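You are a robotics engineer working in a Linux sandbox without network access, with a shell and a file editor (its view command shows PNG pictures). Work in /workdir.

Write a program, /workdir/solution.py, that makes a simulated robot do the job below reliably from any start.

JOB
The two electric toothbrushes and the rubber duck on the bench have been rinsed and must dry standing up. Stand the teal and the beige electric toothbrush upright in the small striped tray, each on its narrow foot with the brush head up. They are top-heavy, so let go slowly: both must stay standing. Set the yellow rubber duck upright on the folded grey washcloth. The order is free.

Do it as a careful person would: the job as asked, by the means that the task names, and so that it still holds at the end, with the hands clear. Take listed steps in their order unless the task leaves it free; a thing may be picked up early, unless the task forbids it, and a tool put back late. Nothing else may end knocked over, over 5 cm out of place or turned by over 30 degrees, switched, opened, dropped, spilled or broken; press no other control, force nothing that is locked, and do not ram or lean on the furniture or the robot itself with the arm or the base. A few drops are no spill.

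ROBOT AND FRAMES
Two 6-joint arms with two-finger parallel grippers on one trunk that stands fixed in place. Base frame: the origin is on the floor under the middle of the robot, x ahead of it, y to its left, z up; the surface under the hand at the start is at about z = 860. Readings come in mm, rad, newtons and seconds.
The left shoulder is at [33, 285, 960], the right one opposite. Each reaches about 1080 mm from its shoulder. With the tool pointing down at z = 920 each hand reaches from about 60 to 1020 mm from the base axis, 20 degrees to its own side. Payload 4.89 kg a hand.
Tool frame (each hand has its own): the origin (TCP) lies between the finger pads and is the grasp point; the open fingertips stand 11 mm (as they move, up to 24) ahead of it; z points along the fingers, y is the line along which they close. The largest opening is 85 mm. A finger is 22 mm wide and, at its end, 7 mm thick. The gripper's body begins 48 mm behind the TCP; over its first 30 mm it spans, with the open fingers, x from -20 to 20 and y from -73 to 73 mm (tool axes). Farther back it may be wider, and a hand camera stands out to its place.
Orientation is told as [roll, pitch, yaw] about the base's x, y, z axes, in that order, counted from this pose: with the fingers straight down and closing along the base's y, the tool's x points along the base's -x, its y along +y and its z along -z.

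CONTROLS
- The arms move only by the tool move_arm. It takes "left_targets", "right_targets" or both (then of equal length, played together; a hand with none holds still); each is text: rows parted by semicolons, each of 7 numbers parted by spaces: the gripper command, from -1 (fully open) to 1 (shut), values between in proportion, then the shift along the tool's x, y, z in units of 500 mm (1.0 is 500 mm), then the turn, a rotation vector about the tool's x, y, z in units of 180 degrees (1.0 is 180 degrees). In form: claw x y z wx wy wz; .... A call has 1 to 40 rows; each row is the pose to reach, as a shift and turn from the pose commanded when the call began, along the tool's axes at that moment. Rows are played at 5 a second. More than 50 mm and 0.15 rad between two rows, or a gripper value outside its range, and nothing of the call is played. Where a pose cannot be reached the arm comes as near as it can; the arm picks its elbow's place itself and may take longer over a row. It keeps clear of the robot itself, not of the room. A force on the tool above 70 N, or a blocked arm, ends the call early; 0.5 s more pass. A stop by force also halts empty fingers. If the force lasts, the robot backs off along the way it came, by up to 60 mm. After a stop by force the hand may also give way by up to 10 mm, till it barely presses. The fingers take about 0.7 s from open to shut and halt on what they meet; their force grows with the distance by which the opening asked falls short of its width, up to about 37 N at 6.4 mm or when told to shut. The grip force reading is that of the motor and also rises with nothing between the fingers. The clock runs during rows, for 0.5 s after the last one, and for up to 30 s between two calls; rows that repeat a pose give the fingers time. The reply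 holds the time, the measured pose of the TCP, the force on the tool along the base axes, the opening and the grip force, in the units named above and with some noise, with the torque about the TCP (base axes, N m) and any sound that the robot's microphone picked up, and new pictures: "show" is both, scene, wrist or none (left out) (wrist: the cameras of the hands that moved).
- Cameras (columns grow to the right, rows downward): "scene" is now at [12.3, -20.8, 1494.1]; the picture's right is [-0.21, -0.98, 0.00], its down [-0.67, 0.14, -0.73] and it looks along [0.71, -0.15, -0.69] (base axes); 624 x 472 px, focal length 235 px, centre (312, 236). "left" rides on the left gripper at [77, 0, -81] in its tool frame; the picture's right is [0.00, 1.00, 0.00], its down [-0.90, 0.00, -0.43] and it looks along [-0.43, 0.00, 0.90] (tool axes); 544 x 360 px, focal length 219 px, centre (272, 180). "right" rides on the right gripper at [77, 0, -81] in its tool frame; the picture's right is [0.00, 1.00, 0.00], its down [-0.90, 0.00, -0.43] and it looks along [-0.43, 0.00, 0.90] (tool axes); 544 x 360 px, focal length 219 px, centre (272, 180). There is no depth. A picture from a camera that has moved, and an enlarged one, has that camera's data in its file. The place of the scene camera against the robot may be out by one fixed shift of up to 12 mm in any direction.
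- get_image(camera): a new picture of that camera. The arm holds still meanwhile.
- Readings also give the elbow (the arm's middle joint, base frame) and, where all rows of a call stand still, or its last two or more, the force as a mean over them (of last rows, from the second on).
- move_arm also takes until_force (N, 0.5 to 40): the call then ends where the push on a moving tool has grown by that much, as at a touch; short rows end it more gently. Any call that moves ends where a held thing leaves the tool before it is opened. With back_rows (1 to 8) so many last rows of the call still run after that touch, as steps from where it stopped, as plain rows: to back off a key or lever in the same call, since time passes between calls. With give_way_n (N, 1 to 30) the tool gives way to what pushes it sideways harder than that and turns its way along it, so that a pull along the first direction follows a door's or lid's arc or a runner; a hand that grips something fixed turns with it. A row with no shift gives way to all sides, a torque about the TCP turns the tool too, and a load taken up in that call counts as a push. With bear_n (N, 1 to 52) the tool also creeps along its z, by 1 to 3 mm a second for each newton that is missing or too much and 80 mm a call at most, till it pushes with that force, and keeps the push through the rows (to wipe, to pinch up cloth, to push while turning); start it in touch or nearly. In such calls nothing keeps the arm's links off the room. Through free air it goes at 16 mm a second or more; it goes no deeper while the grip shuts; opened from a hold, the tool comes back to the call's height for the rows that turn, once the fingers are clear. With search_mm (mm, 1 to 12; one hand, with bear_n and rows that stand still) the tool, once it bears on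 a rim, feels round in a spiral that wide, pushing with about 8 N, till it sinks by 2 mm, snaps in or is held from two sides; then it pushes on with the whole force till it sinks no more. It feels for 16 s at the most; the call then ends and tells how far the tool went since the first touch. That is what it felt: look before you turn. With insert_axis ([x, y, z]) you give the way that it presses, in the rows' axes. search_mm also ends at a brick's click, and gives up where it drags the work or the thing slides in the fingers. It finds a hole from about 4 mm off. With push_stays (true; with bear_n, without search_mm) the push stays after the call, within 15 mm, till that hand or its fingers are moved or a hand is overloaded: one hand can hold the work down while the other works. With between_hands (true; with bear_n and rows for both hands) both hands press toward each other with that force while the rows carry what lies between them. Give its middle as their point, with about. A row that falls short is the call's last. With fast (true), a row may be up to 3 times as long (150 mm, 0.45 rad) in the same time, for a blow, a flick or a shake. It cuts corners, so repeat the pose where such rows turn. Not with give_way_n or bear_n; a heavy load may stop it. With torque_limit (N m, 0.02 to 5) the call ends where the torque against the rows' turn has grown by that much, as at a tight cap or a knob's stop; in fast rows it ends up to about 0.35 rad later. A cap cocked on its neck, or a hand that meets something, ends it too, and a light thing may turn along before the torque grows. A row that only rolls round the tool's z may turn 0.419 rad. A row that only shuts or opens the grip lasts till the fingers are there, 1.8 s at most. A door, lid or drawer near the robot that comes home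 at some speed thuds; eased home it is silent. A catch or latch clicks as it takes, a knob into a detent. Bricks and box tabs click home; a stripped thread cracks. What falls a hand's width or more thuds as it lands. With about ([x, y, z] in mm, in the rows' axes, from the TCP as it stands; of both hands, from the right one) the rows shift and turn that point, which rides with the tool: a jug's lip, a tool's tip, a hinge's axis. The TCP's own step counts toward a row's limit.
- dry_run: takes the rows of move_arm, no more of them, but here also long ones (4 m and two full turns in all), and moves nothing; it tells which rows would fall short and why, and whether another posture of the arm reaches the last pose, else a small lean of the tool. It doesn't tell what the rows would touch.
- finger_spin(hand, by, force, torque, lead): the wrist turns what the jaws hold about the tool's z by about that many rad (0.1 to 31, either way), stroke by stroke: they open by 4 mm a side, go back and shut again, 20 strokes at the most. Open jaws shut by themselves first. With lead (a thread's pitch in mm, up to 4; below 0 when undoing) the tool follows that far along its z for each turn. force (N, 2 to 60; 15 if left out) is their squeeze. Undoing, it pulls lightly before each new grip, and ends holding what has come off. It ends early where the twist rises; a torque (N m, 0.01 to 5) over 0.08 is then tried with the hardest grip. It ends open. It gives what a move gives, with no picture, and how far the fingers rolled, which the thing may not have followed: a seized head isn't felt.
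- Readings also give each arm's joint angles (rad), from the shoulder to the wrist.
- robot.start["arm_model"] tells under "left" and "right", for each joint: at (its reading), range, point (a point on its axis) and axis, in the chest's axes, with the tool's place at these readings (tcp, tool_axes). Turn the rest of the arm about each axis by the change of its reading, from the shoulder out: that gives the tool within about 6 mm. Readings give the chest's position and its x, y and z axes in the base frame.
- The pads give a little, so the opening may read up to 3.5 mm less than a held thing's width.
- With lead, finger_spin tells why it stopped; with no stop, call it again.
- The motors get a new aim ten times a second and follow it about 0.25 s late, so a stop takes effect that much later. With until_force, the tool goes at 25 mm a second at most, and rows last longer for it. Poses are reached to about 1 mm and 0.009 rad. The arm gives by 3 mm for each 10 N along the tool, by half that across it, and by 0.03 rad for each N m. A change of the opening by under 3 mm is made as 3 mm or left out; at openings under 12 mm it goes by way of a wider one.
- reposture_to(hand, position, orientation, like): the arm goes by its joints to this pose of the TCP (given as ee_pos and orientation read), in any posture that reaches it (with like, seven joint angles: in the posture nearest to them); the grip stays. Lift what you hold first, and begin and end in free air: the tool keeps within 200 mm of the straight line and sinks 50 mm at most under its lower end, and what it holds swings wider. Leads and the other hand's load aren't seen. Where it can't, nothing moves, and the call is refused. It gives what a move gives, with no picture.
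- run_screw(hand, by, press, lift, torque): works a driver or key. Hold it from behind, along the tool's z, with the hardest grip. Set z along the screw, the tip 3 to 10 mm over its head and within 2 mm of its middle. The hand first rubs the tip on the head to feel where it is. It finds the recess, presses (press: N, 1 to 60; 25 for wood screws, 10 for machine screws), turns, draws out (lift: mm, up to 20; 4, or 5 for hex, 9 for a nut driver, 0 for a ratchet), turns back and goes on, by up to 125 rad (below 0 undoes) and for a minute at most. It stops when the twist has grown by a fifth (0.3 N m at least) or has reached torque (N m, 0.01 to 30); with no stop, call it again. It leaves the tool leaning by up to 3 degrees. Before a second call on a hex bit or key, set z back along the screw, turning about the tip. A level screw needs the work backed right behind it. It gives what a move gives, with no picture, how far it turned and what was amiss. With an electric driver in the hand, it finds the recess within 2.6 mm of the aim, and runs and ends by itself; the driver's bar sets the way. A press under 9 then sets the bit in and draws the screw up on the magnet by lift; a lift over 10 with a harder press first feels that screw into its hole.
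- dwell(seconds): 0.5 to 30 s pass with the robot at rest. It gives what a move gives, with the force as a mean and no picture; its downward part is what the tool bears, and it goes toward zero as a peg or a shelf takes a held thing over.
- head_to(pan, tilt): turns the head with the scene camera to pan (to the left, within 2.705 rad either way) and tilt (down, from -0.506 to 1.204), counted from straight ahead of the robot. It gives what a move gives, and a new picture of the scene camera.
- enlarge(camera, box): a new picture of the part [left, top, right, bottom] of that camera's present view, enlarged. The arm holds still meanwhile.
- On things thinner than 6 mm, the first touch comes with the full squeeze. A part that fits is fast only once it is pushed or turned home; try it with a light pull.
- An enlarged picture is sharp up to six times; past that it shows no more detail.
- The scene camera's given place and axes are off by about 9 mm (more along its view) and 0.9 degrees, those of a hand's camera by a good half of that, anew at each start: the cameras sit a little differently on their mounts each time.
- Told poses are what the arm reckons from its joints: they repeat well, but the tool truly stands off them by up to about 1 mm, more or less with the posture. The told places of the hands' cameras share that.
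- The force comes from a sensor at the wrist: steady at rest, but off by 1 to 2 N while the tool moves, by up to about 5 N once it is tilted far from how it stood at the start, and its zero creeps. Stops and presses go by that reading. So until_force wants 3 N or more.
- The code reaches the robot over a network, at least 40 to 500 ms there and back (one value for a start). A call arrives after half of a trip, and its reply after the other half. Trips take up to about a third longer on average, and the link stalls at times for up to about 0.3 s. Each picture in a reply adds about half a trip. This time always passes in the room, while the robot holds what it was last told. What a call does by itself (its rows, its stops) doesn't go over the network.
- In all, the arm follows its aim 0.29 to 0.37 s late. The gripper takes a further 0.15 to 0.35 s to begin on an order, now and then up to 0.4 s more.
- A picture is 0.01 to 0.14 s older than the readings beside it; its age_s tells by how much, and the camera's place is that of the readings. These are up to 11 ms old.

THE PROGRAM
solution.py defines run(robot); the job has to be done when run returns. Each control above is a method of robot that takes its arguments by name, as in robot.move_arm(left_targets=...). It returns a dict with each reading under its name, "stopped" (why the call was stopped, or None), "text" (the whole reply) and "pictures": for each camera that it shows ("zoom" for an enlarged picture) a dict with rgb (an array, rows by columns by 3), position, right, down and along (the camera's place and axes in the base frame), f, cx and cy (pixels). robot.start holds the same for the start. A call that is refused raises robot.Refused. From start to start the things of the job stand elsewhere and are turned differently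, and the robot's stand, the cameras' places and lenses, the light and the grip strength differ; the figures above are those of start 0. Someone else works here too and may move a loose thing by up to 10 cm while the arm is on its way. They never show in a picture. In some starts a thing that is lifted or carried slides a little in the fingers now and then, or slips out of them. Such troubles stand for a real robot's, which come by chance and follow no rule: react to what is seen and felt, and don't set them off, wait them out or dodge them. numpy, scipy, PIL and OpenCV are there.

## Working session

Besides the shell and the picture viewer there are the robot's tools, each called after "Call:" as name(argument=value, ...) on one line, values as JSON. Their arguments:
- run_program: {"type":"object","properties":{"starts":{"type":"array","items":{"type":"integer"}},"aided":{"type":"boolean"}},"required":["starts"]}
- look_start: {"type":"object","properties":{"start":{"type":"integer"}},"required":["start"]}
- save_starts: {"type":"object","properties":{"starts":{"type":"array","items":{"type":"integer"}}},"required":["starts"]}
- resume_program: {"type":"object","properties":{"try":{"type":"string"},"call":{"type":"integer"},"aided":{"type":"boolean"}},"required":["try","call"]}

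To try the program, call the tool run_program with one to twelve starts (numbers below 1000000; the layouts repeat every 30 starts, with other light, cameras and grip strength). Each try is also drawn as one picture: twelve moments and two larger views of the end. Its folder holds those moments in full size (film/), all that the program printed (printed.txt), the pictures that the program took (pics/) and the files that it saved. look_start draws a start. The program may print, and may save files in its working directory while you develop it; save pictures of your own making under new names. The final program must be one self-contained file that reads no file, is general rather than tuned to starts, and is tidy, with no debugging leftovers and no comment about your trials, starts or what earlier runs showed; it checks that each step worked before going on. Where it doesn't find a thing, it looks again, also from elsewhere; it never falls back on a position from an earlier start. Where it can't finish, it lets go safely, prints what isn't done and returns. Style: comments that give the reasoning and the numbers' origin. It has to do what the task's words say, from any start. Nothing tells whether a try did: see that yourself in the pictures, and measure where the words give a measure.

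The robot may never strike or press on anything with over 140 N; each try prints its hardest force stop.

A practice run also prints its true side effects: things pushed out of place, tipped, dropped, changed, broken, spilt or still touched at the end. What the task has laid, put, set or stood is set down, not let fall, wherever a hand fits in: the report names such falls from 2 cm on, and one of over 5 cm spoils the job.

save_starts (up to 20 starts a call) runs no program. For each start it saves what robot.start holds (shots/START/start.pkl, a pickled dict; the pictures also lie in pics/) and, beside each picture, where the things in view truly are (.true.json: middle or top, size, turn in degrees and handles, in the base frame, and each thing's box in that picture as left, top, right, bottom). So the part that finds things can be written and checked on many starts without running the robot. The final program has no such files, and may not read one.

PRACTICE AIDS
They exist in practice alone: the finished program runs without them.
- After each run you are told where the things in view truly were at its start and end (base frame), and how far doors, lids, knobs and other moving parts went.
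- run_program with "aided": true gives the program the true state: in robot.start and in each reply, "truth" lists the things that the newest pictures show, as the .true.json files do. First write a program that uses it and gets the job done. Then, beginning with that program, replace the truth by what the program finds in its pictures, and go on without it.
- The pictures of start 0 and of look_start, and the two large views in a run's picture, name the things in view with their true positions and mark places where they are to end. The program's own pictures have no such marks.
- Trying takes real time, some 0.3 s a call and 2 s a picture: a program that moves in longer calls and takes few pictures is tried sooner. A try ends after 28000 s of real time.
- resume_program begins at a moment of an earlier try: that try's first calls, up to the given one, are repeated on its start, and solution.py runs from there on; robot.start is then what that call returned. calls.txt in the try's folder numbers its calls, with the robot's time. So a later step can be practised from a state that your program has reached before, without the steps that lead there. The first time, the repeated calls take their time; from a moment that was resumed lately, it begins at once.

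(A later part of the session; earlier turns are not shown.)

Call:
run_program(starts=[130,131,132,133,134,135,136,137,138,139])

```text
start 130: the program ran to its end; ended at 184 s after 119 calls; force stops 0; side effects: none; picture: runs/031_start130/film.png
truly, at the start (base frame, mm): electric toothbrush middle [754.0, 20.0, 877.0], turned 90.0 degrees; trinket tray top [687.0, 189.0, 864.0], turned 136.0 degrees; electric toothbrush middle [711.0, 335.0, 877.0], turned 90.0 degrees; rubber duck middle [549.0, -60.0, 898.0], turned -88.0 degrees; folded washcloth middle [576.0, -250.0, 870.0], turned 37.0 degrees; striped tray middle [687.0, 189.0, 875.0], turned 136.0 degrees; press-on nail stand middle [805.0, -250.0, 872.0], turned 90.0 degrees; rechargeable battery middle [805.0, 180.0, 867.0], turned 110.0 degrees; makeup brush middle [795.0, 341.0, 866.0], turned 88.0 degrees; toothbrush head middle [822.0, 335.0, 880.0], turned 90.0 degrees; gel brush middle [805.0, -88.0, 865.0], turned 96.0 degrees; rechargeable battery middle [850.0, 180.0, 867.0], turned 100.0 degrees; toothbrush middle [805.0, -450.0, 868.0], turned 92.0 degrees; press-on nail stand middle [885.0, -250.0, 872.0], turned 90.0 degrees; makeup brush middle [845.0, 341.0, 866.0], turned 93.0 degrees; rechargeable battery middle [895.0, 180.0, 867.0], turned 90.0 degrees
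truly, at the end (base frame, mm): electric toothbrush middle [697.0, 151.0, 939.0], turned 51.0 degrees; trinket tray top [687.0, 189.0, 864.0], turned 136.0 degrees; electric toothbrush middle [675.0, 227.0, 939.0], turned 50.0 degrees; rubber duck middle [575.0, -253.0, 919.0], turned -32.0 degrees; folded washcloth middle [576.0, -251.0, 870.0], turned 37.0 degrees
truly, parts that move: nails drawer slides from 0 (shut) to 285 (open) mm: 0 at the start, 0 to 0 on the way, 0 at the end; dental drawer slides from 0 (shut) to 285 (open) mm: 0 at the start, 0 to 0 on the way, 0 at the end; sunday lid turns from 0 (shut) to 120 (open) degrees: -0 at the start, -0 to -0 on the way, -0 at the end; saturday lid turns from 0 (shut) to 120 (open) degrees: -0 at the start, -0 to -0 on the way, -0 at the end; friday lid turns from 0 (shut) to 120 (open) degrees: -0 at the start, -0 to -0 on the way, -0 at the end; thursday lid turns from 0 (shut) to 120 (open) degrees: -0 at the start, -0 to -0 on the way, -0 at the end; wednesday lid turns from 0 (shut) to 120 (open) degrees: -0 at the start, -0 to -0 on the way, -0 at the end; tuesday lid turns from 0 (shut) to 120 (open) degrees: -0 at the start, -0 to -0 on the way, -0 at the end
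Setback: stopped in row 7 (right hand): the held thing left the tool.

start 131: the program ran to its end; ended at 176 s after 102 calls; force stops 0; side effects: none; picture: runs/031_start131/film.png
truly, at the start (base frame, mm): electric toothbrush middle [754.0, -30.0, 877.0], turned 90.0 degrees; trinket tray top [578.0, 20.0, 864.0], turned -96.0 degrees; electric toothbrush middle [711.0, 285.0, 877.0], turned 90.0 degrees; rubber duck middle [584.0, -155.0, 898.0], turned -167.0 degrees; folded washcloth middle [614.0, -348.0, 870.0], turned 68.0 degrees; striped tray middle [578.0, 20.0, 875.0], turned -96.0 degrees; press-on nail stand middle [805.0, -300.0, 872.0], turned 90.0 degrees; toothbrush middle [805.0, -500.0, 868.0], turned 92.0 degrees; rechargeable battery middle [805.0, 131.0, 867.0], turned 110.0 degrees; gel brush middle [805.0, -137.0, 865.0], turned 96.0 degrees; makeup brush middle [795.0, 292.0, 866.0], turned 88.0 degrees; toothbrush head middle [822.0, 285.0, 880.0], turned 90.0 degrees; press-on nail stand middle [885.0, -300.0, 872.0], turned 90.0 degrees; rechargeable battery middle [850.0, 131.0, 867.0], turned 100.0 degrees; comb middle [860.0, -500.0, 862.0], turned 92.0 degrees; makeup brush middle [845.0, 292.0, 866.0], turned 93.0 degrees
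truly, at the end (base frame, mm): electric toothbrush middle [595.0, -15.0, 939.0], turned 130.0 degrees; trinket tray top [578.0, 20.0, 864.0], turned -96.0 degrees; electric toothbrush middle [561.0, 58.0, 939.0], turned 50.0 degrees; rubber duck middle [617.0, -349.0, 919.0], turned -167.0 degrees; folded washcloth middle [614.0, -348.0, 870.0], turned 68.0 degrees
truly, parts that move: nails drawer slides from 0 (shut) to 285 (open) mm: 0 at the start, 0 to 0 on the way, 0 at the end; dental drawer slides from 0 (shut) to 285 (open) mm: 0 at the start, 0 to 0 on the way, 0 at the end; nail lamp key slides from 0 (shut) to 2 (open) mm: -0 at the start, -0 to -0 on the way, -0 at the end; toothbrush power key slides from 0 (shut) to 2 (open) mm: 0.1 at the start, -0 to 0.1 on the way, -0 at the end; sunday lid turns from 0 (shut) to 120 (open) degrees: -0 at the start, -0 to -0 on the way, -0 at the end; saturday lid turns from 0 (shut) to 120 (open) degrees: -0 at the start, -0 to -0 on the way, -0 at the end; friday lid turns from 0 (shut) to 120 (open) degrees: -0 at the start, -0 to -0 on the way, -0 at the end; thursday lid turns from 0 (shut) to 120 (open) degrees: -0 at the start, -0 to -0 on the way, -0 at the end

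start 132: the program ran to its end; ended at 157 s after 96 calls; force stops 0; side effects: none; picture: runs/031_start132/film.png
truly, at the start (base frame, mm): electric toothbrush middle [704.0, 20.0, 877.0], turned 90.0 degrees; trinket tray top [610.0, 183.0, 864.0], turned -56.0 degrees; electric toothbrush middle [661.0, 335.0, 877.0], turned 90.0 degrees; rubber duck middle [616.0, -95.0, 898.0], turned -17.0 degrees; folded washcloth middle [571.0, -287.0, 870.0], turned -172.0 degrees; striped tray middle [610.0, 183.0, 875.0], turned -56.0 degrees; makeup brush middle [745.0, 341.0, 866.0], turned 88.0 degrees; toothbrush head middle [772.0, 335.0, 880.0], turned 90.0 degrees; rechargeable battery middle [755.0, 180.0, 867.0], turned 110.0 degrees; press-on nail stand middle [755.0, -250.0, 872.0], turned 90.0 degrees; makeup brush middle [795.0, 341.0, 866.0], turned 93.0 degrees; rechargeable battery middle [800.0, 180.0, 867.0], turned 100.0 degrees; gel brush middle [755.0, -88.0, 865.0], turned 96.0 degrees; rechargeable battery middle [845.0, 180.0, 867.0], turned 90.0 degrees; press-on nail stand middle [835.0, -250.0, 872.0], turned 90.0 degrees; toothbrush middle [755.0, -450.0, 868.0], turned 92.0 degrees
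truly, at the end (base frame, mm): electric toothbrush middle [612.0, 143.0, 939.0], turned 51.0 degrees; trinket tray top [610.0, 183.0, 864.0], turned -56.0 degrees; electric toothbrush middle [608.0, 223.0, 939.0], turned 50.0 degrees; rubber duck middle [570.0, -285.0, 919.0], turned -9.0 degrees; folded washcloth middle [571.0, -287.0, 870.0], turned -172.0 degrees; toothbrush head middle [608.0, 222.0, 1050.0], turned 50.0 degrees
truly, parts that move: nails drawer slides from 0 (shut) to 285 (open) mm: 0 at the start, 0 to 0 on the way, 0 at the end; toothbrush power key slides from 0 (shut) to 2 (open) mm: 0.2 at the start, 0.2 to 0.2 on the way, 0.2 at the end; dental drawer slides from 0 (shut) to 285 (open) mm: 0 at the start, 0 to 0 on the way, 0 at the end; sunday lid turns from 0 (shut) to 120 (open) degrees: -0 at the start, -0 to -0 on the way, -0 at the end; saturday lid turns from 0 (shut) to 120 (open) degrees: -0 at the start, -0 to -0 on the way, -0 at the end; friday lid turns from 0 (shut) to 120 (open) degrees: -0 at the start, -0 to -0 on the way, -0 at the end; thursday lid turns from 0 (shut) to 120 (open) degrees: -0 at the start, -0 to -0 on the way, -0 at the end; wednesday lid turns from 0 (shut) to 120 (open) degrees: -0 at the start, -0 to -0 on the way, -0 at the end
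Setback: the rubber duck is not where it was.

start 133: the program ran to its end; ended at 175 s after 118 calls; force stops 0; side effects: none; picture: runs/031_start133/film.png
truly, at the start (base frame, mm): electric toothbrush middle [704.0, -30.0, 877.0], turned 90.0 degrees; trinket tray top [555.0, 138.0, 864.0], turned 68.0 degrees; electric toothbrush middle [661.0, 285.0, 877.0], turned 90.0 degrees; rubber duck middle [644.0, -141.0, 898.0], turned -16.0 degrees; folded washcloth middle [634.0, -293.0, 870.0], turned 19.0 degrees; striped tray middle [555.0, 138.0, 875.0], turned 68.0 degrees; rechargeable battery middle [755.0, 130.0, 867.0], turned 110.0 degrees; toothbrush head middle [772.0, 285.0, 880.0], turned 90.0 degrees; makeup brush middle [745.0, 291.0, 866.0], turned 88.0 degrees; rechargeable battery middle [800.0, 130.0, 867.0], turned 100.0 degrees; makeup brush middle [795.0, 291.0, 866.0], turned 93.0 degrees; rechargeable battery middle [845.0, 130.0, 867.0], turned 90.0 degrees; press-on nail stand middle [755.0, -300.0, 872.0], turned 90.0 degrees; toothbrush head middle [816.0, -30.0, 880.0], turned 90.0 degrees; dosing cup middle [875.0, 320.0, 888.0], turned 90.0 degrees; fizzy tablet middle [795.0, 420.0, 863.0], turned 90.0 degrees
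truly, at the end (base frame, mm): electric toothbrush middle [563.0, 100.0, 939.0], turned 131.0 degrees; trinket tray top [555.0, 138.0, 864.0], turned 68.0 degrees; electric toothbrush middle [549.0, 177.0, 939.0], turned 30.0 degrees; rubber duck middle [632.0, -296.0, 919.0], turned -16.0 degrees; folded washcloth middle [634.0, -293.0, 870.0], turned 19.0 degrees
truly, parts that move: nail lamp key slides from 0 (shut) to 2 (open) mm: -0 at the start, -0 to -0 on the way, -0 at the end; nails drawer slides from 0 (shut) to 285 (open) mm: 0 at the start, 0 to 0 on the way, 0 at the end; toothbrush power key slides from 0 (shut) to 2 (open) mm: 0.2 at the start, -0 to 0.2 on the way, -0 at the end; dental drawer slides from 0 (shut) to 285 (open) mm: 0 at the start, 0 to 0 on the way, 0 at the end; sunday lid turns from 0 (shut) to 120 (open) degrees: -0 at the start, -0 to -0 on the way, -0 at the end; saturday lid turns from 0 (shut) to 120 (open) degrees: -0 at the start, -0 to -0 on the way, -0 at the end; friday lid turns from 0 (shut) to 120 (open) degrees: -0 at the start, -0 to -0 on the way, -0 at the end; thursday lid turns from 0 (shut) to 120 (open) degrees: -0 at the start, -0 to -0 on the way, -0 at the end
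Setback: stopped in row 3 (right hand): the held thing left the tool.
Setback: stopped in row 3 (left hand): the held thing left the tool.

start 134: the program ran to its end; ended at 180 s after 105 calls; force stops 0; side effects: none; picture: runs/031_start134/film.png
truly, at the start (base frame, mm): electric toothbrush middle [754.0, 20.0, 877.0], turned 90.0 degrees; trinket tray top [571.0, 142.0, 864.0], turned -143.0 degrees; electric toothbrush middle [711.0, 335.0, 877.0], turned 90.0 degrees; rubber duck middle [560.0, -24.0, 898.0], turned -57.0 degrees; folded washcloth middle [683.0, -288.0, 870.0], turned 152.0 degrees; striped tray middle [571.0, 142.0, 875.0], turned -143.0 degrees; press-on nail stand middle [805.0, -250.0, 872.0], turned 90.0 degrees; gel brush middle [805.0, -88.0, 865.0], turned 96.0 degrees; press-on nail stand middle [885.0, -250.0, 872.0], turned 90.0 degrees; gel polish pot middle [895.0, -130.0, 869.0], turned 90.0 degrees; toothbrush middle [805.0, -450.0, 868.0], turned 92.0 degrees; toothbrush head middle [866.0, 20.0, 880.0], turned 90.0 degrees; makeup brush middle [795.0, 341.0, 866.0], turned 88.0 degrees; rechargeable battery middle [805.0, 180.0, 867.0], turned 110.0 degrees; toothbrush head middle [822.0, 335.0, 880.0], turned 90.0 degrees
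truly, at the end (base frame, mm): electric toothbrush middle [555.0, 106.0, 939.0], turned 27.0 degrees; trinket tray top [571.0, 142.0, 864.0], turned -143.0 degrees; electric toothbrush middle [586.0, 180.0, 939.0], turned 49.0 degrees; rubber duck middle [684.0, -285.0, 919.0], turned -57.0 degrees; folded washcloth middle [683.0, -288.0, 870.0], turned 152.0 degrees
truly, parts that move: nails drawer slides from 0 (shut) to 285 (open) mm: 0 at the start, 0 to 0 on the way, 0 at the end; uv start key slides from 0 (shut) to 2 (open) mm: -0 at the start, -0 to -0 on the way, -0 at the end; sunday lid turns from 0 (shut) to 120 (open) degrees: -0 at the start, -0 to -0 on the way, -0 at the end; saturday lid turns from 0 (shut) to 120 (open) degrees: -0 at the start, -0 to -0 on the way, -0 at the end; friday lid turns from 0 (shut) to 120 (open) degrees: -0 at the start, -0 to -0 on the way, -0 at the end; thursday lid turns from 0 (shut) to 120 (open) degrees: -0 at the start, -0 to -0 on the way, -0 at the end; wednesday lid turns from 0 (shut) to 120 (open) degrees: -0 at the start, -0 to -0 on the way, -0 at the end; tuesday lid turns from 0 (shut) to 120 (open) degrees: -0 at the start, -0 to -0 on the way, -0 at the end

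start 135: the program ran to its end; ended at 275 s after 173 calls; force stops 0; side effects: none; picture: runs/031_start135/film.png
truly, at the start (base frame, mm): electric toothbrush middle [754.0, -30.0, 877.0], turned 90.0 degrees; trinket tray top [627.0, 86.0, 864.0], turned 3.0 degrees; electric toothbrush middle [711.0, 285.0, 877.0], turned 90.0 degrees; rubber duck middle [681.0, -118.0, 898.0], turned -137.0 degrees; folded washcloth middle [710.0, -351.0, 870.0], turned -173.0 degrees; striped tray middle [627.0, 86.0, 875.0], turned 3.0 degrees; makeup brush middle [795.0, 291.0, 866.0], turned 88.0 degrees; toothbrush head middle [822.0, 285.0, 880.0], turned 90.0 degrees; rechargeable battery middle [805.0, 130.0, 867.0], turned 110.0 degrees; makeup brush middle [845.0, 291.0, 866.0], turned 93.0 degrees; rechargeable battery middle [850.0, 130.0, 867.0], turned 100.0 degrees; fizzy tablet middle [845.0, 420.0, 863.0], turned 90.0 degrees; press-on nail stand middle [805.0, -300.0, 872.0], turned 90.0 degrees; gel brush middle [805.0, -138.0, 865.0], turned 96.0 degrees; fizzy tablet middle [845.0, 460.0, 863.0], turned 90.0 degrees; sunday lid middle [799.0, 547.0, 888.0], turned to -0.0 degrees (shut 0.0, open 120.0)
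truly, at the end (base frame, mm): electric toothbrush middle [594.0, 66.0, 939.0], turned -17.0 degrees; trinket tray top [627.0, 89.0, 864.0], turned 4.0 degrees; electric toothbrush middle [659.0, 111.0, 939.0], turned 52.0 degrees; rubber duck middle [714.0, -348.0, 919.0], turned -128.0 degrees; folded washcloth middle [711.0, -354.0, 870.0], turned -173.0 degrees
truly, parts that move: sunday lid turns from 0 (shut) to 120 (open) degrees: -0 at the start, -0 to -0 on the way, -0 at the end; nail lamp key slides from 0 (shut) to 2 (open) mm: -0 at the start, -0 to -0 on the way, -0 at the end; nails drawer slides from 0 (shut) to 285 (open) mm: 0 at the start, 0 to 0 on the way, 0 at the end; toothbrush power key slides from 0 (shut) to 2 (open) mm: 0.2 at the start, -0 to 0.2 on the way, -0 at the end; uv start key slides from 0 (shut) to 2 (open) mm: -0 at the start, -0 to -0 on the way, -0 at the end; dental drawer slides from 0 (shut) to 285 (open) mm: 0 at the start, 0 to 0 on the way, 0 at the end; uv sanitizer lid turns from 0 (shut) to 105 (open) degrees: -0 at the start, -0 to -0 on the way, -0 at the end; saturday lid turns from 0 (shut) to 120 (open) degrees: -0 at the start, -0 to -0 on the way, -0 at the end
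Setback: stopped in row 7 (right hand): the held thing left the tool.
Setback: stopped in row 6 (right hand): the held thing left the tool.
Setback: stopped in row 12 (right hand): the held thing left the tool.

start 136: the program ran to its end; ended at 139 s after 87 calls; force stops 0; side effects: none; picture: runs/031_start136/film.png
truly, at the start (base frame, mm): electric toothbrush middle [704.0, -80.0, 877.0], turned 90.0 degrees; trinket tray top [632.0, 68.0, 864.0], turned -91.0 degrees; electric toothbrush middle [661.0, 235.0, 877.0], turned 90.0 degrees; rubber duck middle [545.0, -100.0, 898.0], turned 158.0 degrees; folded washcloth middle [598.0, -567.0, 870.0], turned -70.0 degrees; striped tray middle [632.0, 68.0, 875.0], turned -91.0 degrees; rechargeable battery middle [755.0, 81.0, 867.0], turned 110.0 degrees; press-on nail stand middle [755.0, -350.0, 872.0], turned 90.0 degrees; rechargeable battery middle [800.0, 81.0, 867.0], turned 100.0 degrees; toothbrush head middle [772.0, 235.0, 880.0], turned 90.0 degrees; makeup brush middle [745.0, 242.0, 866.0], turned 88.0 degrees; toothbrush middle [755.0, -550.0, 868.0], turned 92.0 degrees; makeup brush middle [795.0, 242.0, 866.0], turned 93.0 degrees; rechargeable battery middle [845.0, 81.0, 867.0], turned 90.0 degrees; press-on nail stand middle [835.0, -350.0, 872.0], turned 90.0 degrees; toothbrush head middle [816.0, -80.0, 880.0], turned 90.0 degrees
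truly, at the end (base frame, mm): electric toothbrush middle [612.0, 36.0, 939.0], turned 130.0 degrees; trinket tray top [632.0, 68.0, 864.0], turned -91.0 degrees; electric toothbrush middle [651.0, 103.0, 939.0], turned 51.0 degrees; rubber duck middle [595.0, -563.0, 919.0], turned 158.0 degrees; folded washcloth middle [598.0, -567.0, 870.0], turned -70.0 degrees
truly, parts that move: nails drawer slides from 0 (shut) to 285 (open) mm: 0 at the start, 0 to 0 on the way, 0 at the end; dental drawer slides from 0 (shut) to 285 (open) mm: 0 at the start, 0 to 0 on the way, 0 at the end; uv start key slides from 0 (shut) to 2 (open) mm: -0 at the start, -0 to -0 on the way, -0 at the end; nail lamp key slides from 0 (shut) to 2 (open) mm: -0 at the start, -0 to -0 on the way, -0 at the end; toothbrush power key slides from 0 (shut) to 2 (open) mm: 0.1 at the start, -0 to 0.1 on the way, -0 at the end; sunday lid turns from 0 (shut) to 120 (open) degrees: -0 at the start, -0 to -0 on the way, -0 at the end; saturday lid turns from 0 (shut) to 120 (open) degrees: -0 at the start, -0 to -0 on the way, -0 at the end; friday lid turns from 0 (shut) to 120 (open) degrees: -0 at the start, -0 to -0 on the way, -0 at the end

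start 137: the program ran to its end; ended at 145 s after 83 calls; force stops 0; side effects: none; picture: runs/031_start137/film.png
truly, at the start (base frame, mm): electric toothbrush middle [704.0, -30.0, 877.0], turned 90.0 degrees; trinket tray top [550.0, 34.0, 864.0], turned 177.0 degrees; electric toothbrush middle [661.0, 285.0, 877.0], turned 90.0 degrees; rubber duck middle [494.0, -190.0, 898.0], turned 2.0 degrees; folded washcloth middle [552.0, -441.0, 870.0], turned -78.0 degrees; press-on nail stand middle [755.0, -300.0, 872.0], turned 90.0 degrees; striped tray middle [550.0, 34.0, 875.0], turned 177.0 degrees; toothbrush middle [755.0, -500.0, 868.0], turned 92.0 degrees; press-on nail stand middle [835.0, -300.0, 872.0], turned 90.0 degrees; comb middle [810.0, -500.0, 862.0], turned 92.0 degrees; gel brush middle [755.0, -138.0, 865.0], turned 96.0 degrees; rechargeable battery middle [755.0, 130.0, 867.0], turned 110.0 degrees; emery board middle [860.0, -500.0, 862.0], turned 92.0 degrees; gel polish pot middle [845.0, -180.0, 869.0], turned 90.0 degrees; rechargeable battery middle [800.0, 130.0, 867.0], turned 100.0 degrees; toothbrush head middle [772.0, 285.0, 880.0], turned 90.0 degrees
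truly, at the end (base frame, mm): electric toothbrush middle [583.0, 14.0, 939.0], turned 129.0 degrees; trinket tray top [550.0, 34.0, 864.0], turned 177.0 degrees; electric toothbrush middle [517.0, 56.0, 939.0], turned 51.0 degrees; rubber duck middle [550.0, -440.0, 919.0], turned 1.0 degrees; folded washcloth middle [552.0, -441.0, 870.0], turned -78.0 degrees
truly, parts that move: nails drawer slides from 0 (shut) to 285 (open) mm: 0 at the start, 0 to 0 on the way, 0 at the end; dental drawer slides from 0 (shut) to 285 (open) mm: 0 at the start, 0 to 0 on the way, 0 at the end; nail lamp key slides from 0 (shut) to 2 (open) mm: -0 at the start, -0 to -0 on the way, -0 at the end; toothbrush power key slides from 0 (shut) to 2 (open) mm: 0.2 at the start, -0 to 0.2 on the way, -0 at the end; sunday lid turns from 0 (shut) to 120 (open) degrees: -0 at the start, -0 to -0 on the way, -0 at the end; saturday lid turns from 0 (shut) to 120 (open) degrees: -0 at the start, -0 to -0 on the way, -0 at the end; friday lid turns from 0 (shut) to 120 (open) degrees: -0 at the start, -0 to -0 on the way, -0 at the end; thursday lid turns from 0 (shut) to 120 (open) degrees: -0 at the start, -0 to -0 on the way, -0 at the end

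start 138: the program ran to its end; ended at 201 s after 112 calls; force stops 0; side effects: none; picture: runs/031_start138/film.png
truly, at the start (base frame, mm): electric toothbrush middle [754.0, -30.0, 877.0], turned 90.0 degrees; trinket tray top [590.0, 110.0, 864.0], turned -161.0 degrees; electric toothbrush middle [711.0, 285.0, 877.0], turned 90.0 degrees; rubber duck middle [560.0, -57.0, 898.0], turned -7.0 degrees; folded washcloth middle [554.0, -493.0, 870.0], turned 158.0 degrees; striped tray middle [590.0, 110.0, 875.0], turned -161.0 degrees; makeup brush middle [795.0, 291.0, 866.0], turned 88.0 degrees; toothbrush head middle [822.0, 285.0, 880.0], turned 90.0 degrees; rechargeable battery middle [805.0, 130.0, 867.0], turned 110.0 degrees; makeup brush middle [845.0, 291.0, 866.0], turned 93.0 degrees; rechargeable battery middle [850.0, 130.0, 867.0], turned 100.0 degrees; fizzy tablet middle [845.0, 420.0, 863.0], turned 90.0 degrees; fizzy tablet middle [845.0, 460.0, 863.0], turned 90.0 degrees; dosing cup middle [925.0, 320.0, 888.0], turned 90.0 degrees; rechargeable battery middle [895.0, 130.0, 867.0], turned 90.0 degrees; fizzy tablet middle [885.0, 420.0, 863.0], turned 90.0 degrees
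truly, at the end (base frame, mm): electric toothbrush middle [565.0, 81.0, 939.0], turned 130.0 degrees; trinket tray top [590.0, 110.0, 864.0], turned -161.0 degrees; electric toothbrush middle [617.0, 141.0, 939.0], turned 50.0 degrees; rubber duck middle [551.0, -490.0, 919.0], turned -38.0 degrees; folded washcloth middle [554.0, -493.0, 870.0], turned 158.0 degrees
truly, parts that move: nails drawer slides from 0 (shut) to 285 (open) mm: 0 at the start, 0 to 0 on the way, 0 at the end; dental drawer slides from 0 (shut) to 285 (open) mm: 0 at the start, 0 to 0 on the way, 0 at the end; nail lamp key slides from 0 (shut) to 2 (open) mm: -0 at the start, -0 to -0 on the way, -0 at the end; toothbrush power key slides from 0 (shut) to 2 (open) mm: 0.2 at the start, -0 to 0.2 on the way, -0 at the end; sunday lid turns from 0 (shut) to 120 (open) degrees: -0 at the start, -0 to -0 on the way, -0 at the end; saturday lid turns from 0 (shut) to 120 (open) degrees: -0 at the start, -0 to -0 on the way, -0 at the end; friday lid turns from 0 (shut) to 120 (open) degrees: -0 at the start, -0 to -0 on the way, -0 at the end; thursday lid turns from 0 (shut) to 120 (open) degrees: -0 at the start, -0 to -0 on the way, -0 at the end
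Setback: the rubber duck is not where it was.

start 139: the program ran to its end; ended at 301 s after 184 calls; force stops 0; side effects: none; picture: runs/031_start139/film.png
truly, at the start (base frame, mm): electric toothbrush middle [754.0, -30.0, 877.0], turned 90.0 degrees; trinket tray top [567.0, 130.0, 864.0], turned 100.0 degrees; electric toothbrush middle [711.0, 285.0, 877.0], turned 90.0 degrees; rubber duck middle [616.0, -69.0, 898.0], turned -67.0 degrees; folded washcloth middle [589.0, -325.0, 870.0], turned 62.0 degrees; striped tray middle [567.0, 130.0, 875.0], turned 100.0 degrees; press-on nail stand middle [805.0, -300.0, 872.0], turned 90.0 degrees; gel brush middle [805.0, -138.0, 865.0], turned 96.0 degrees; press-on nail stand middle [885.0, -300.0, 872.0], turned 90.0 degrees; gel polish pot middle [895.0, -180.0, 869.0], turned 90.0 degrees; makeup brush middle [795.0, 291.0, 866.0], turned 88.0 degrees; toothbrush middle [805.0, -500.0, 868.0], turned 92.0 degrees; toothbrush head middle [822.0, 285.0, 880.0], turned 90.0 degrees; rechargeable battery middle [805.0, 130.0, 867.0], turned 110.0 degrees; makeup brush middle [845.0, 291.0, 866.0], turned 93.0 degrees
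truly, at the end (base frame, mm): electric toothbrush middle [553.0, 95.0, 939.0], turned -155.0 degrees; trinket tray top [567.0, 132.0, 864.0], turned 99.0 degrees; electric toothbrush middle [578.0, 172.0, 939.0], turned 46.0 degrees; rubber duck middle [592.0, -325.0, 919.0], turned -68.0 degrees; folded washcloth middle [589.0, -325.0, 870.0], turned 61.0 degrees
truly, parts that move: nails drawer slides from 0 (shut) to 285 (open) mm: 0 at the start, 0 to 0 on the way, 0 at the end; dental drawer slides from 0 (shut) to 285 (open) mm: 0 at the start, 0 to 0 on the way, 0 at the end; nail lamp key slides from 0 (shut) to 2 (open) mm: -0 at the start, -0 to -0 on the way, -0 at the end; toothbrush power key slides from 0 (shut) to 2 (open) mm: -0 at the start, -0 to 0.2 on the way, -0 at the end; sunday lid turns from 0 (shut) to 120 (open) degrees: -0 at the start, -0 to -0 on the way, -0 at the end; saturday lid turns from 0 (shut) to 120 (open) degrees: -0 at the start, -0 to -0 on the way, -0 at the end; friday lid turns from 0 (shut) to 120 (open) degrees: -0 at the start, -0 to -0 on the way, -0 at the end; thursday lid turns from 0 (shut) to 120 (open) degrees: -0 at the start, -0 to -0 on the way, -0 at the end
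Setback: stopped in row 11 (right hand): the held thing left the tool.
Setback: stopped in row 3 (left hand): the held thing left the tool.
Setback: stopped in row 3 (left hand): the held thing left the tool.
```

View /workdir/runs/031_start139/film.png

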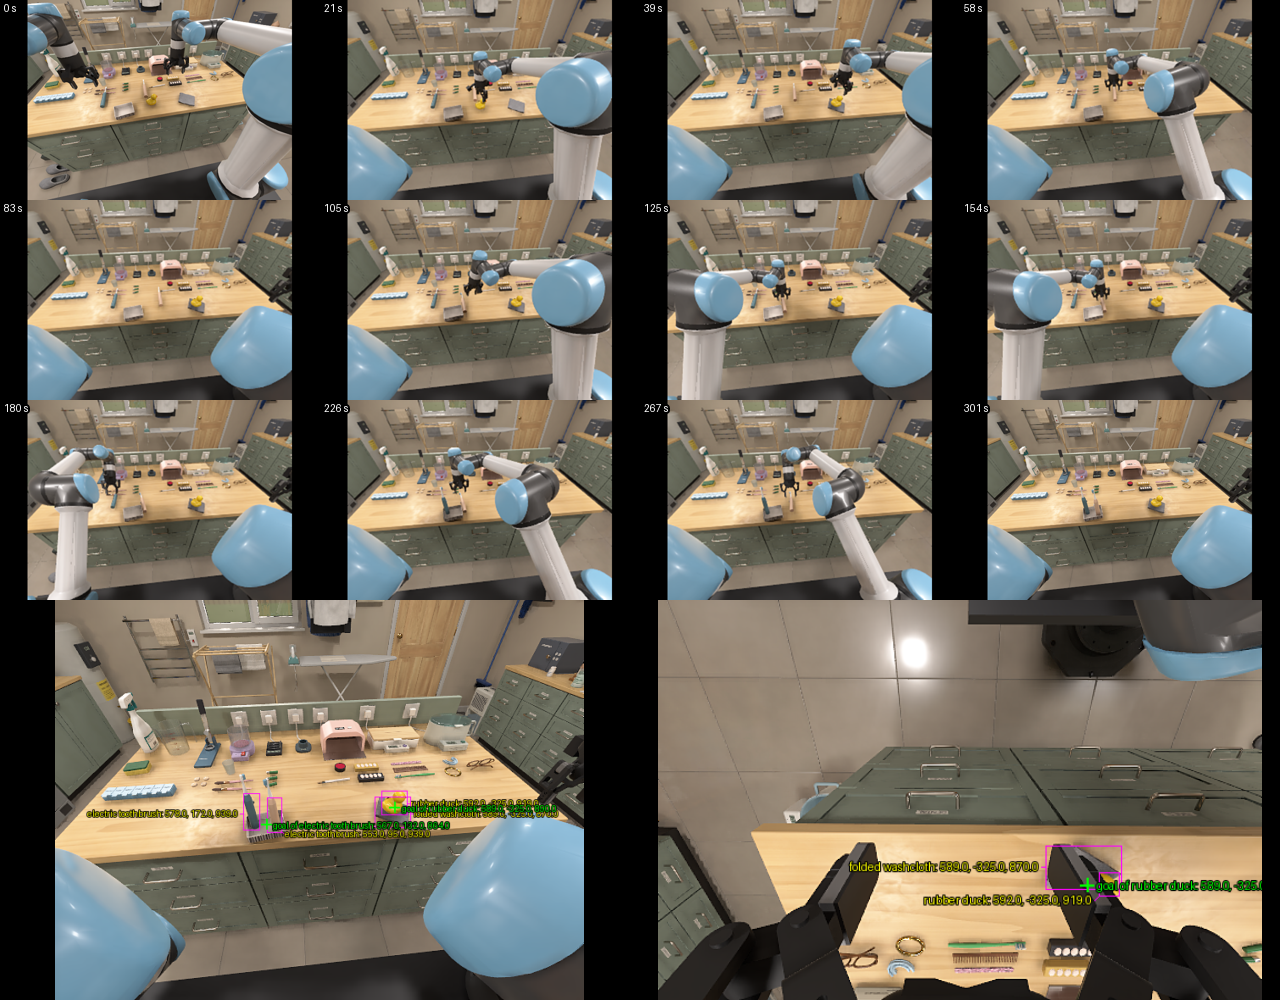

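```bash
cd /workdir && cp -r src src_bak5 && cp solution.py solution_031.py
```

```text
(no output)
```

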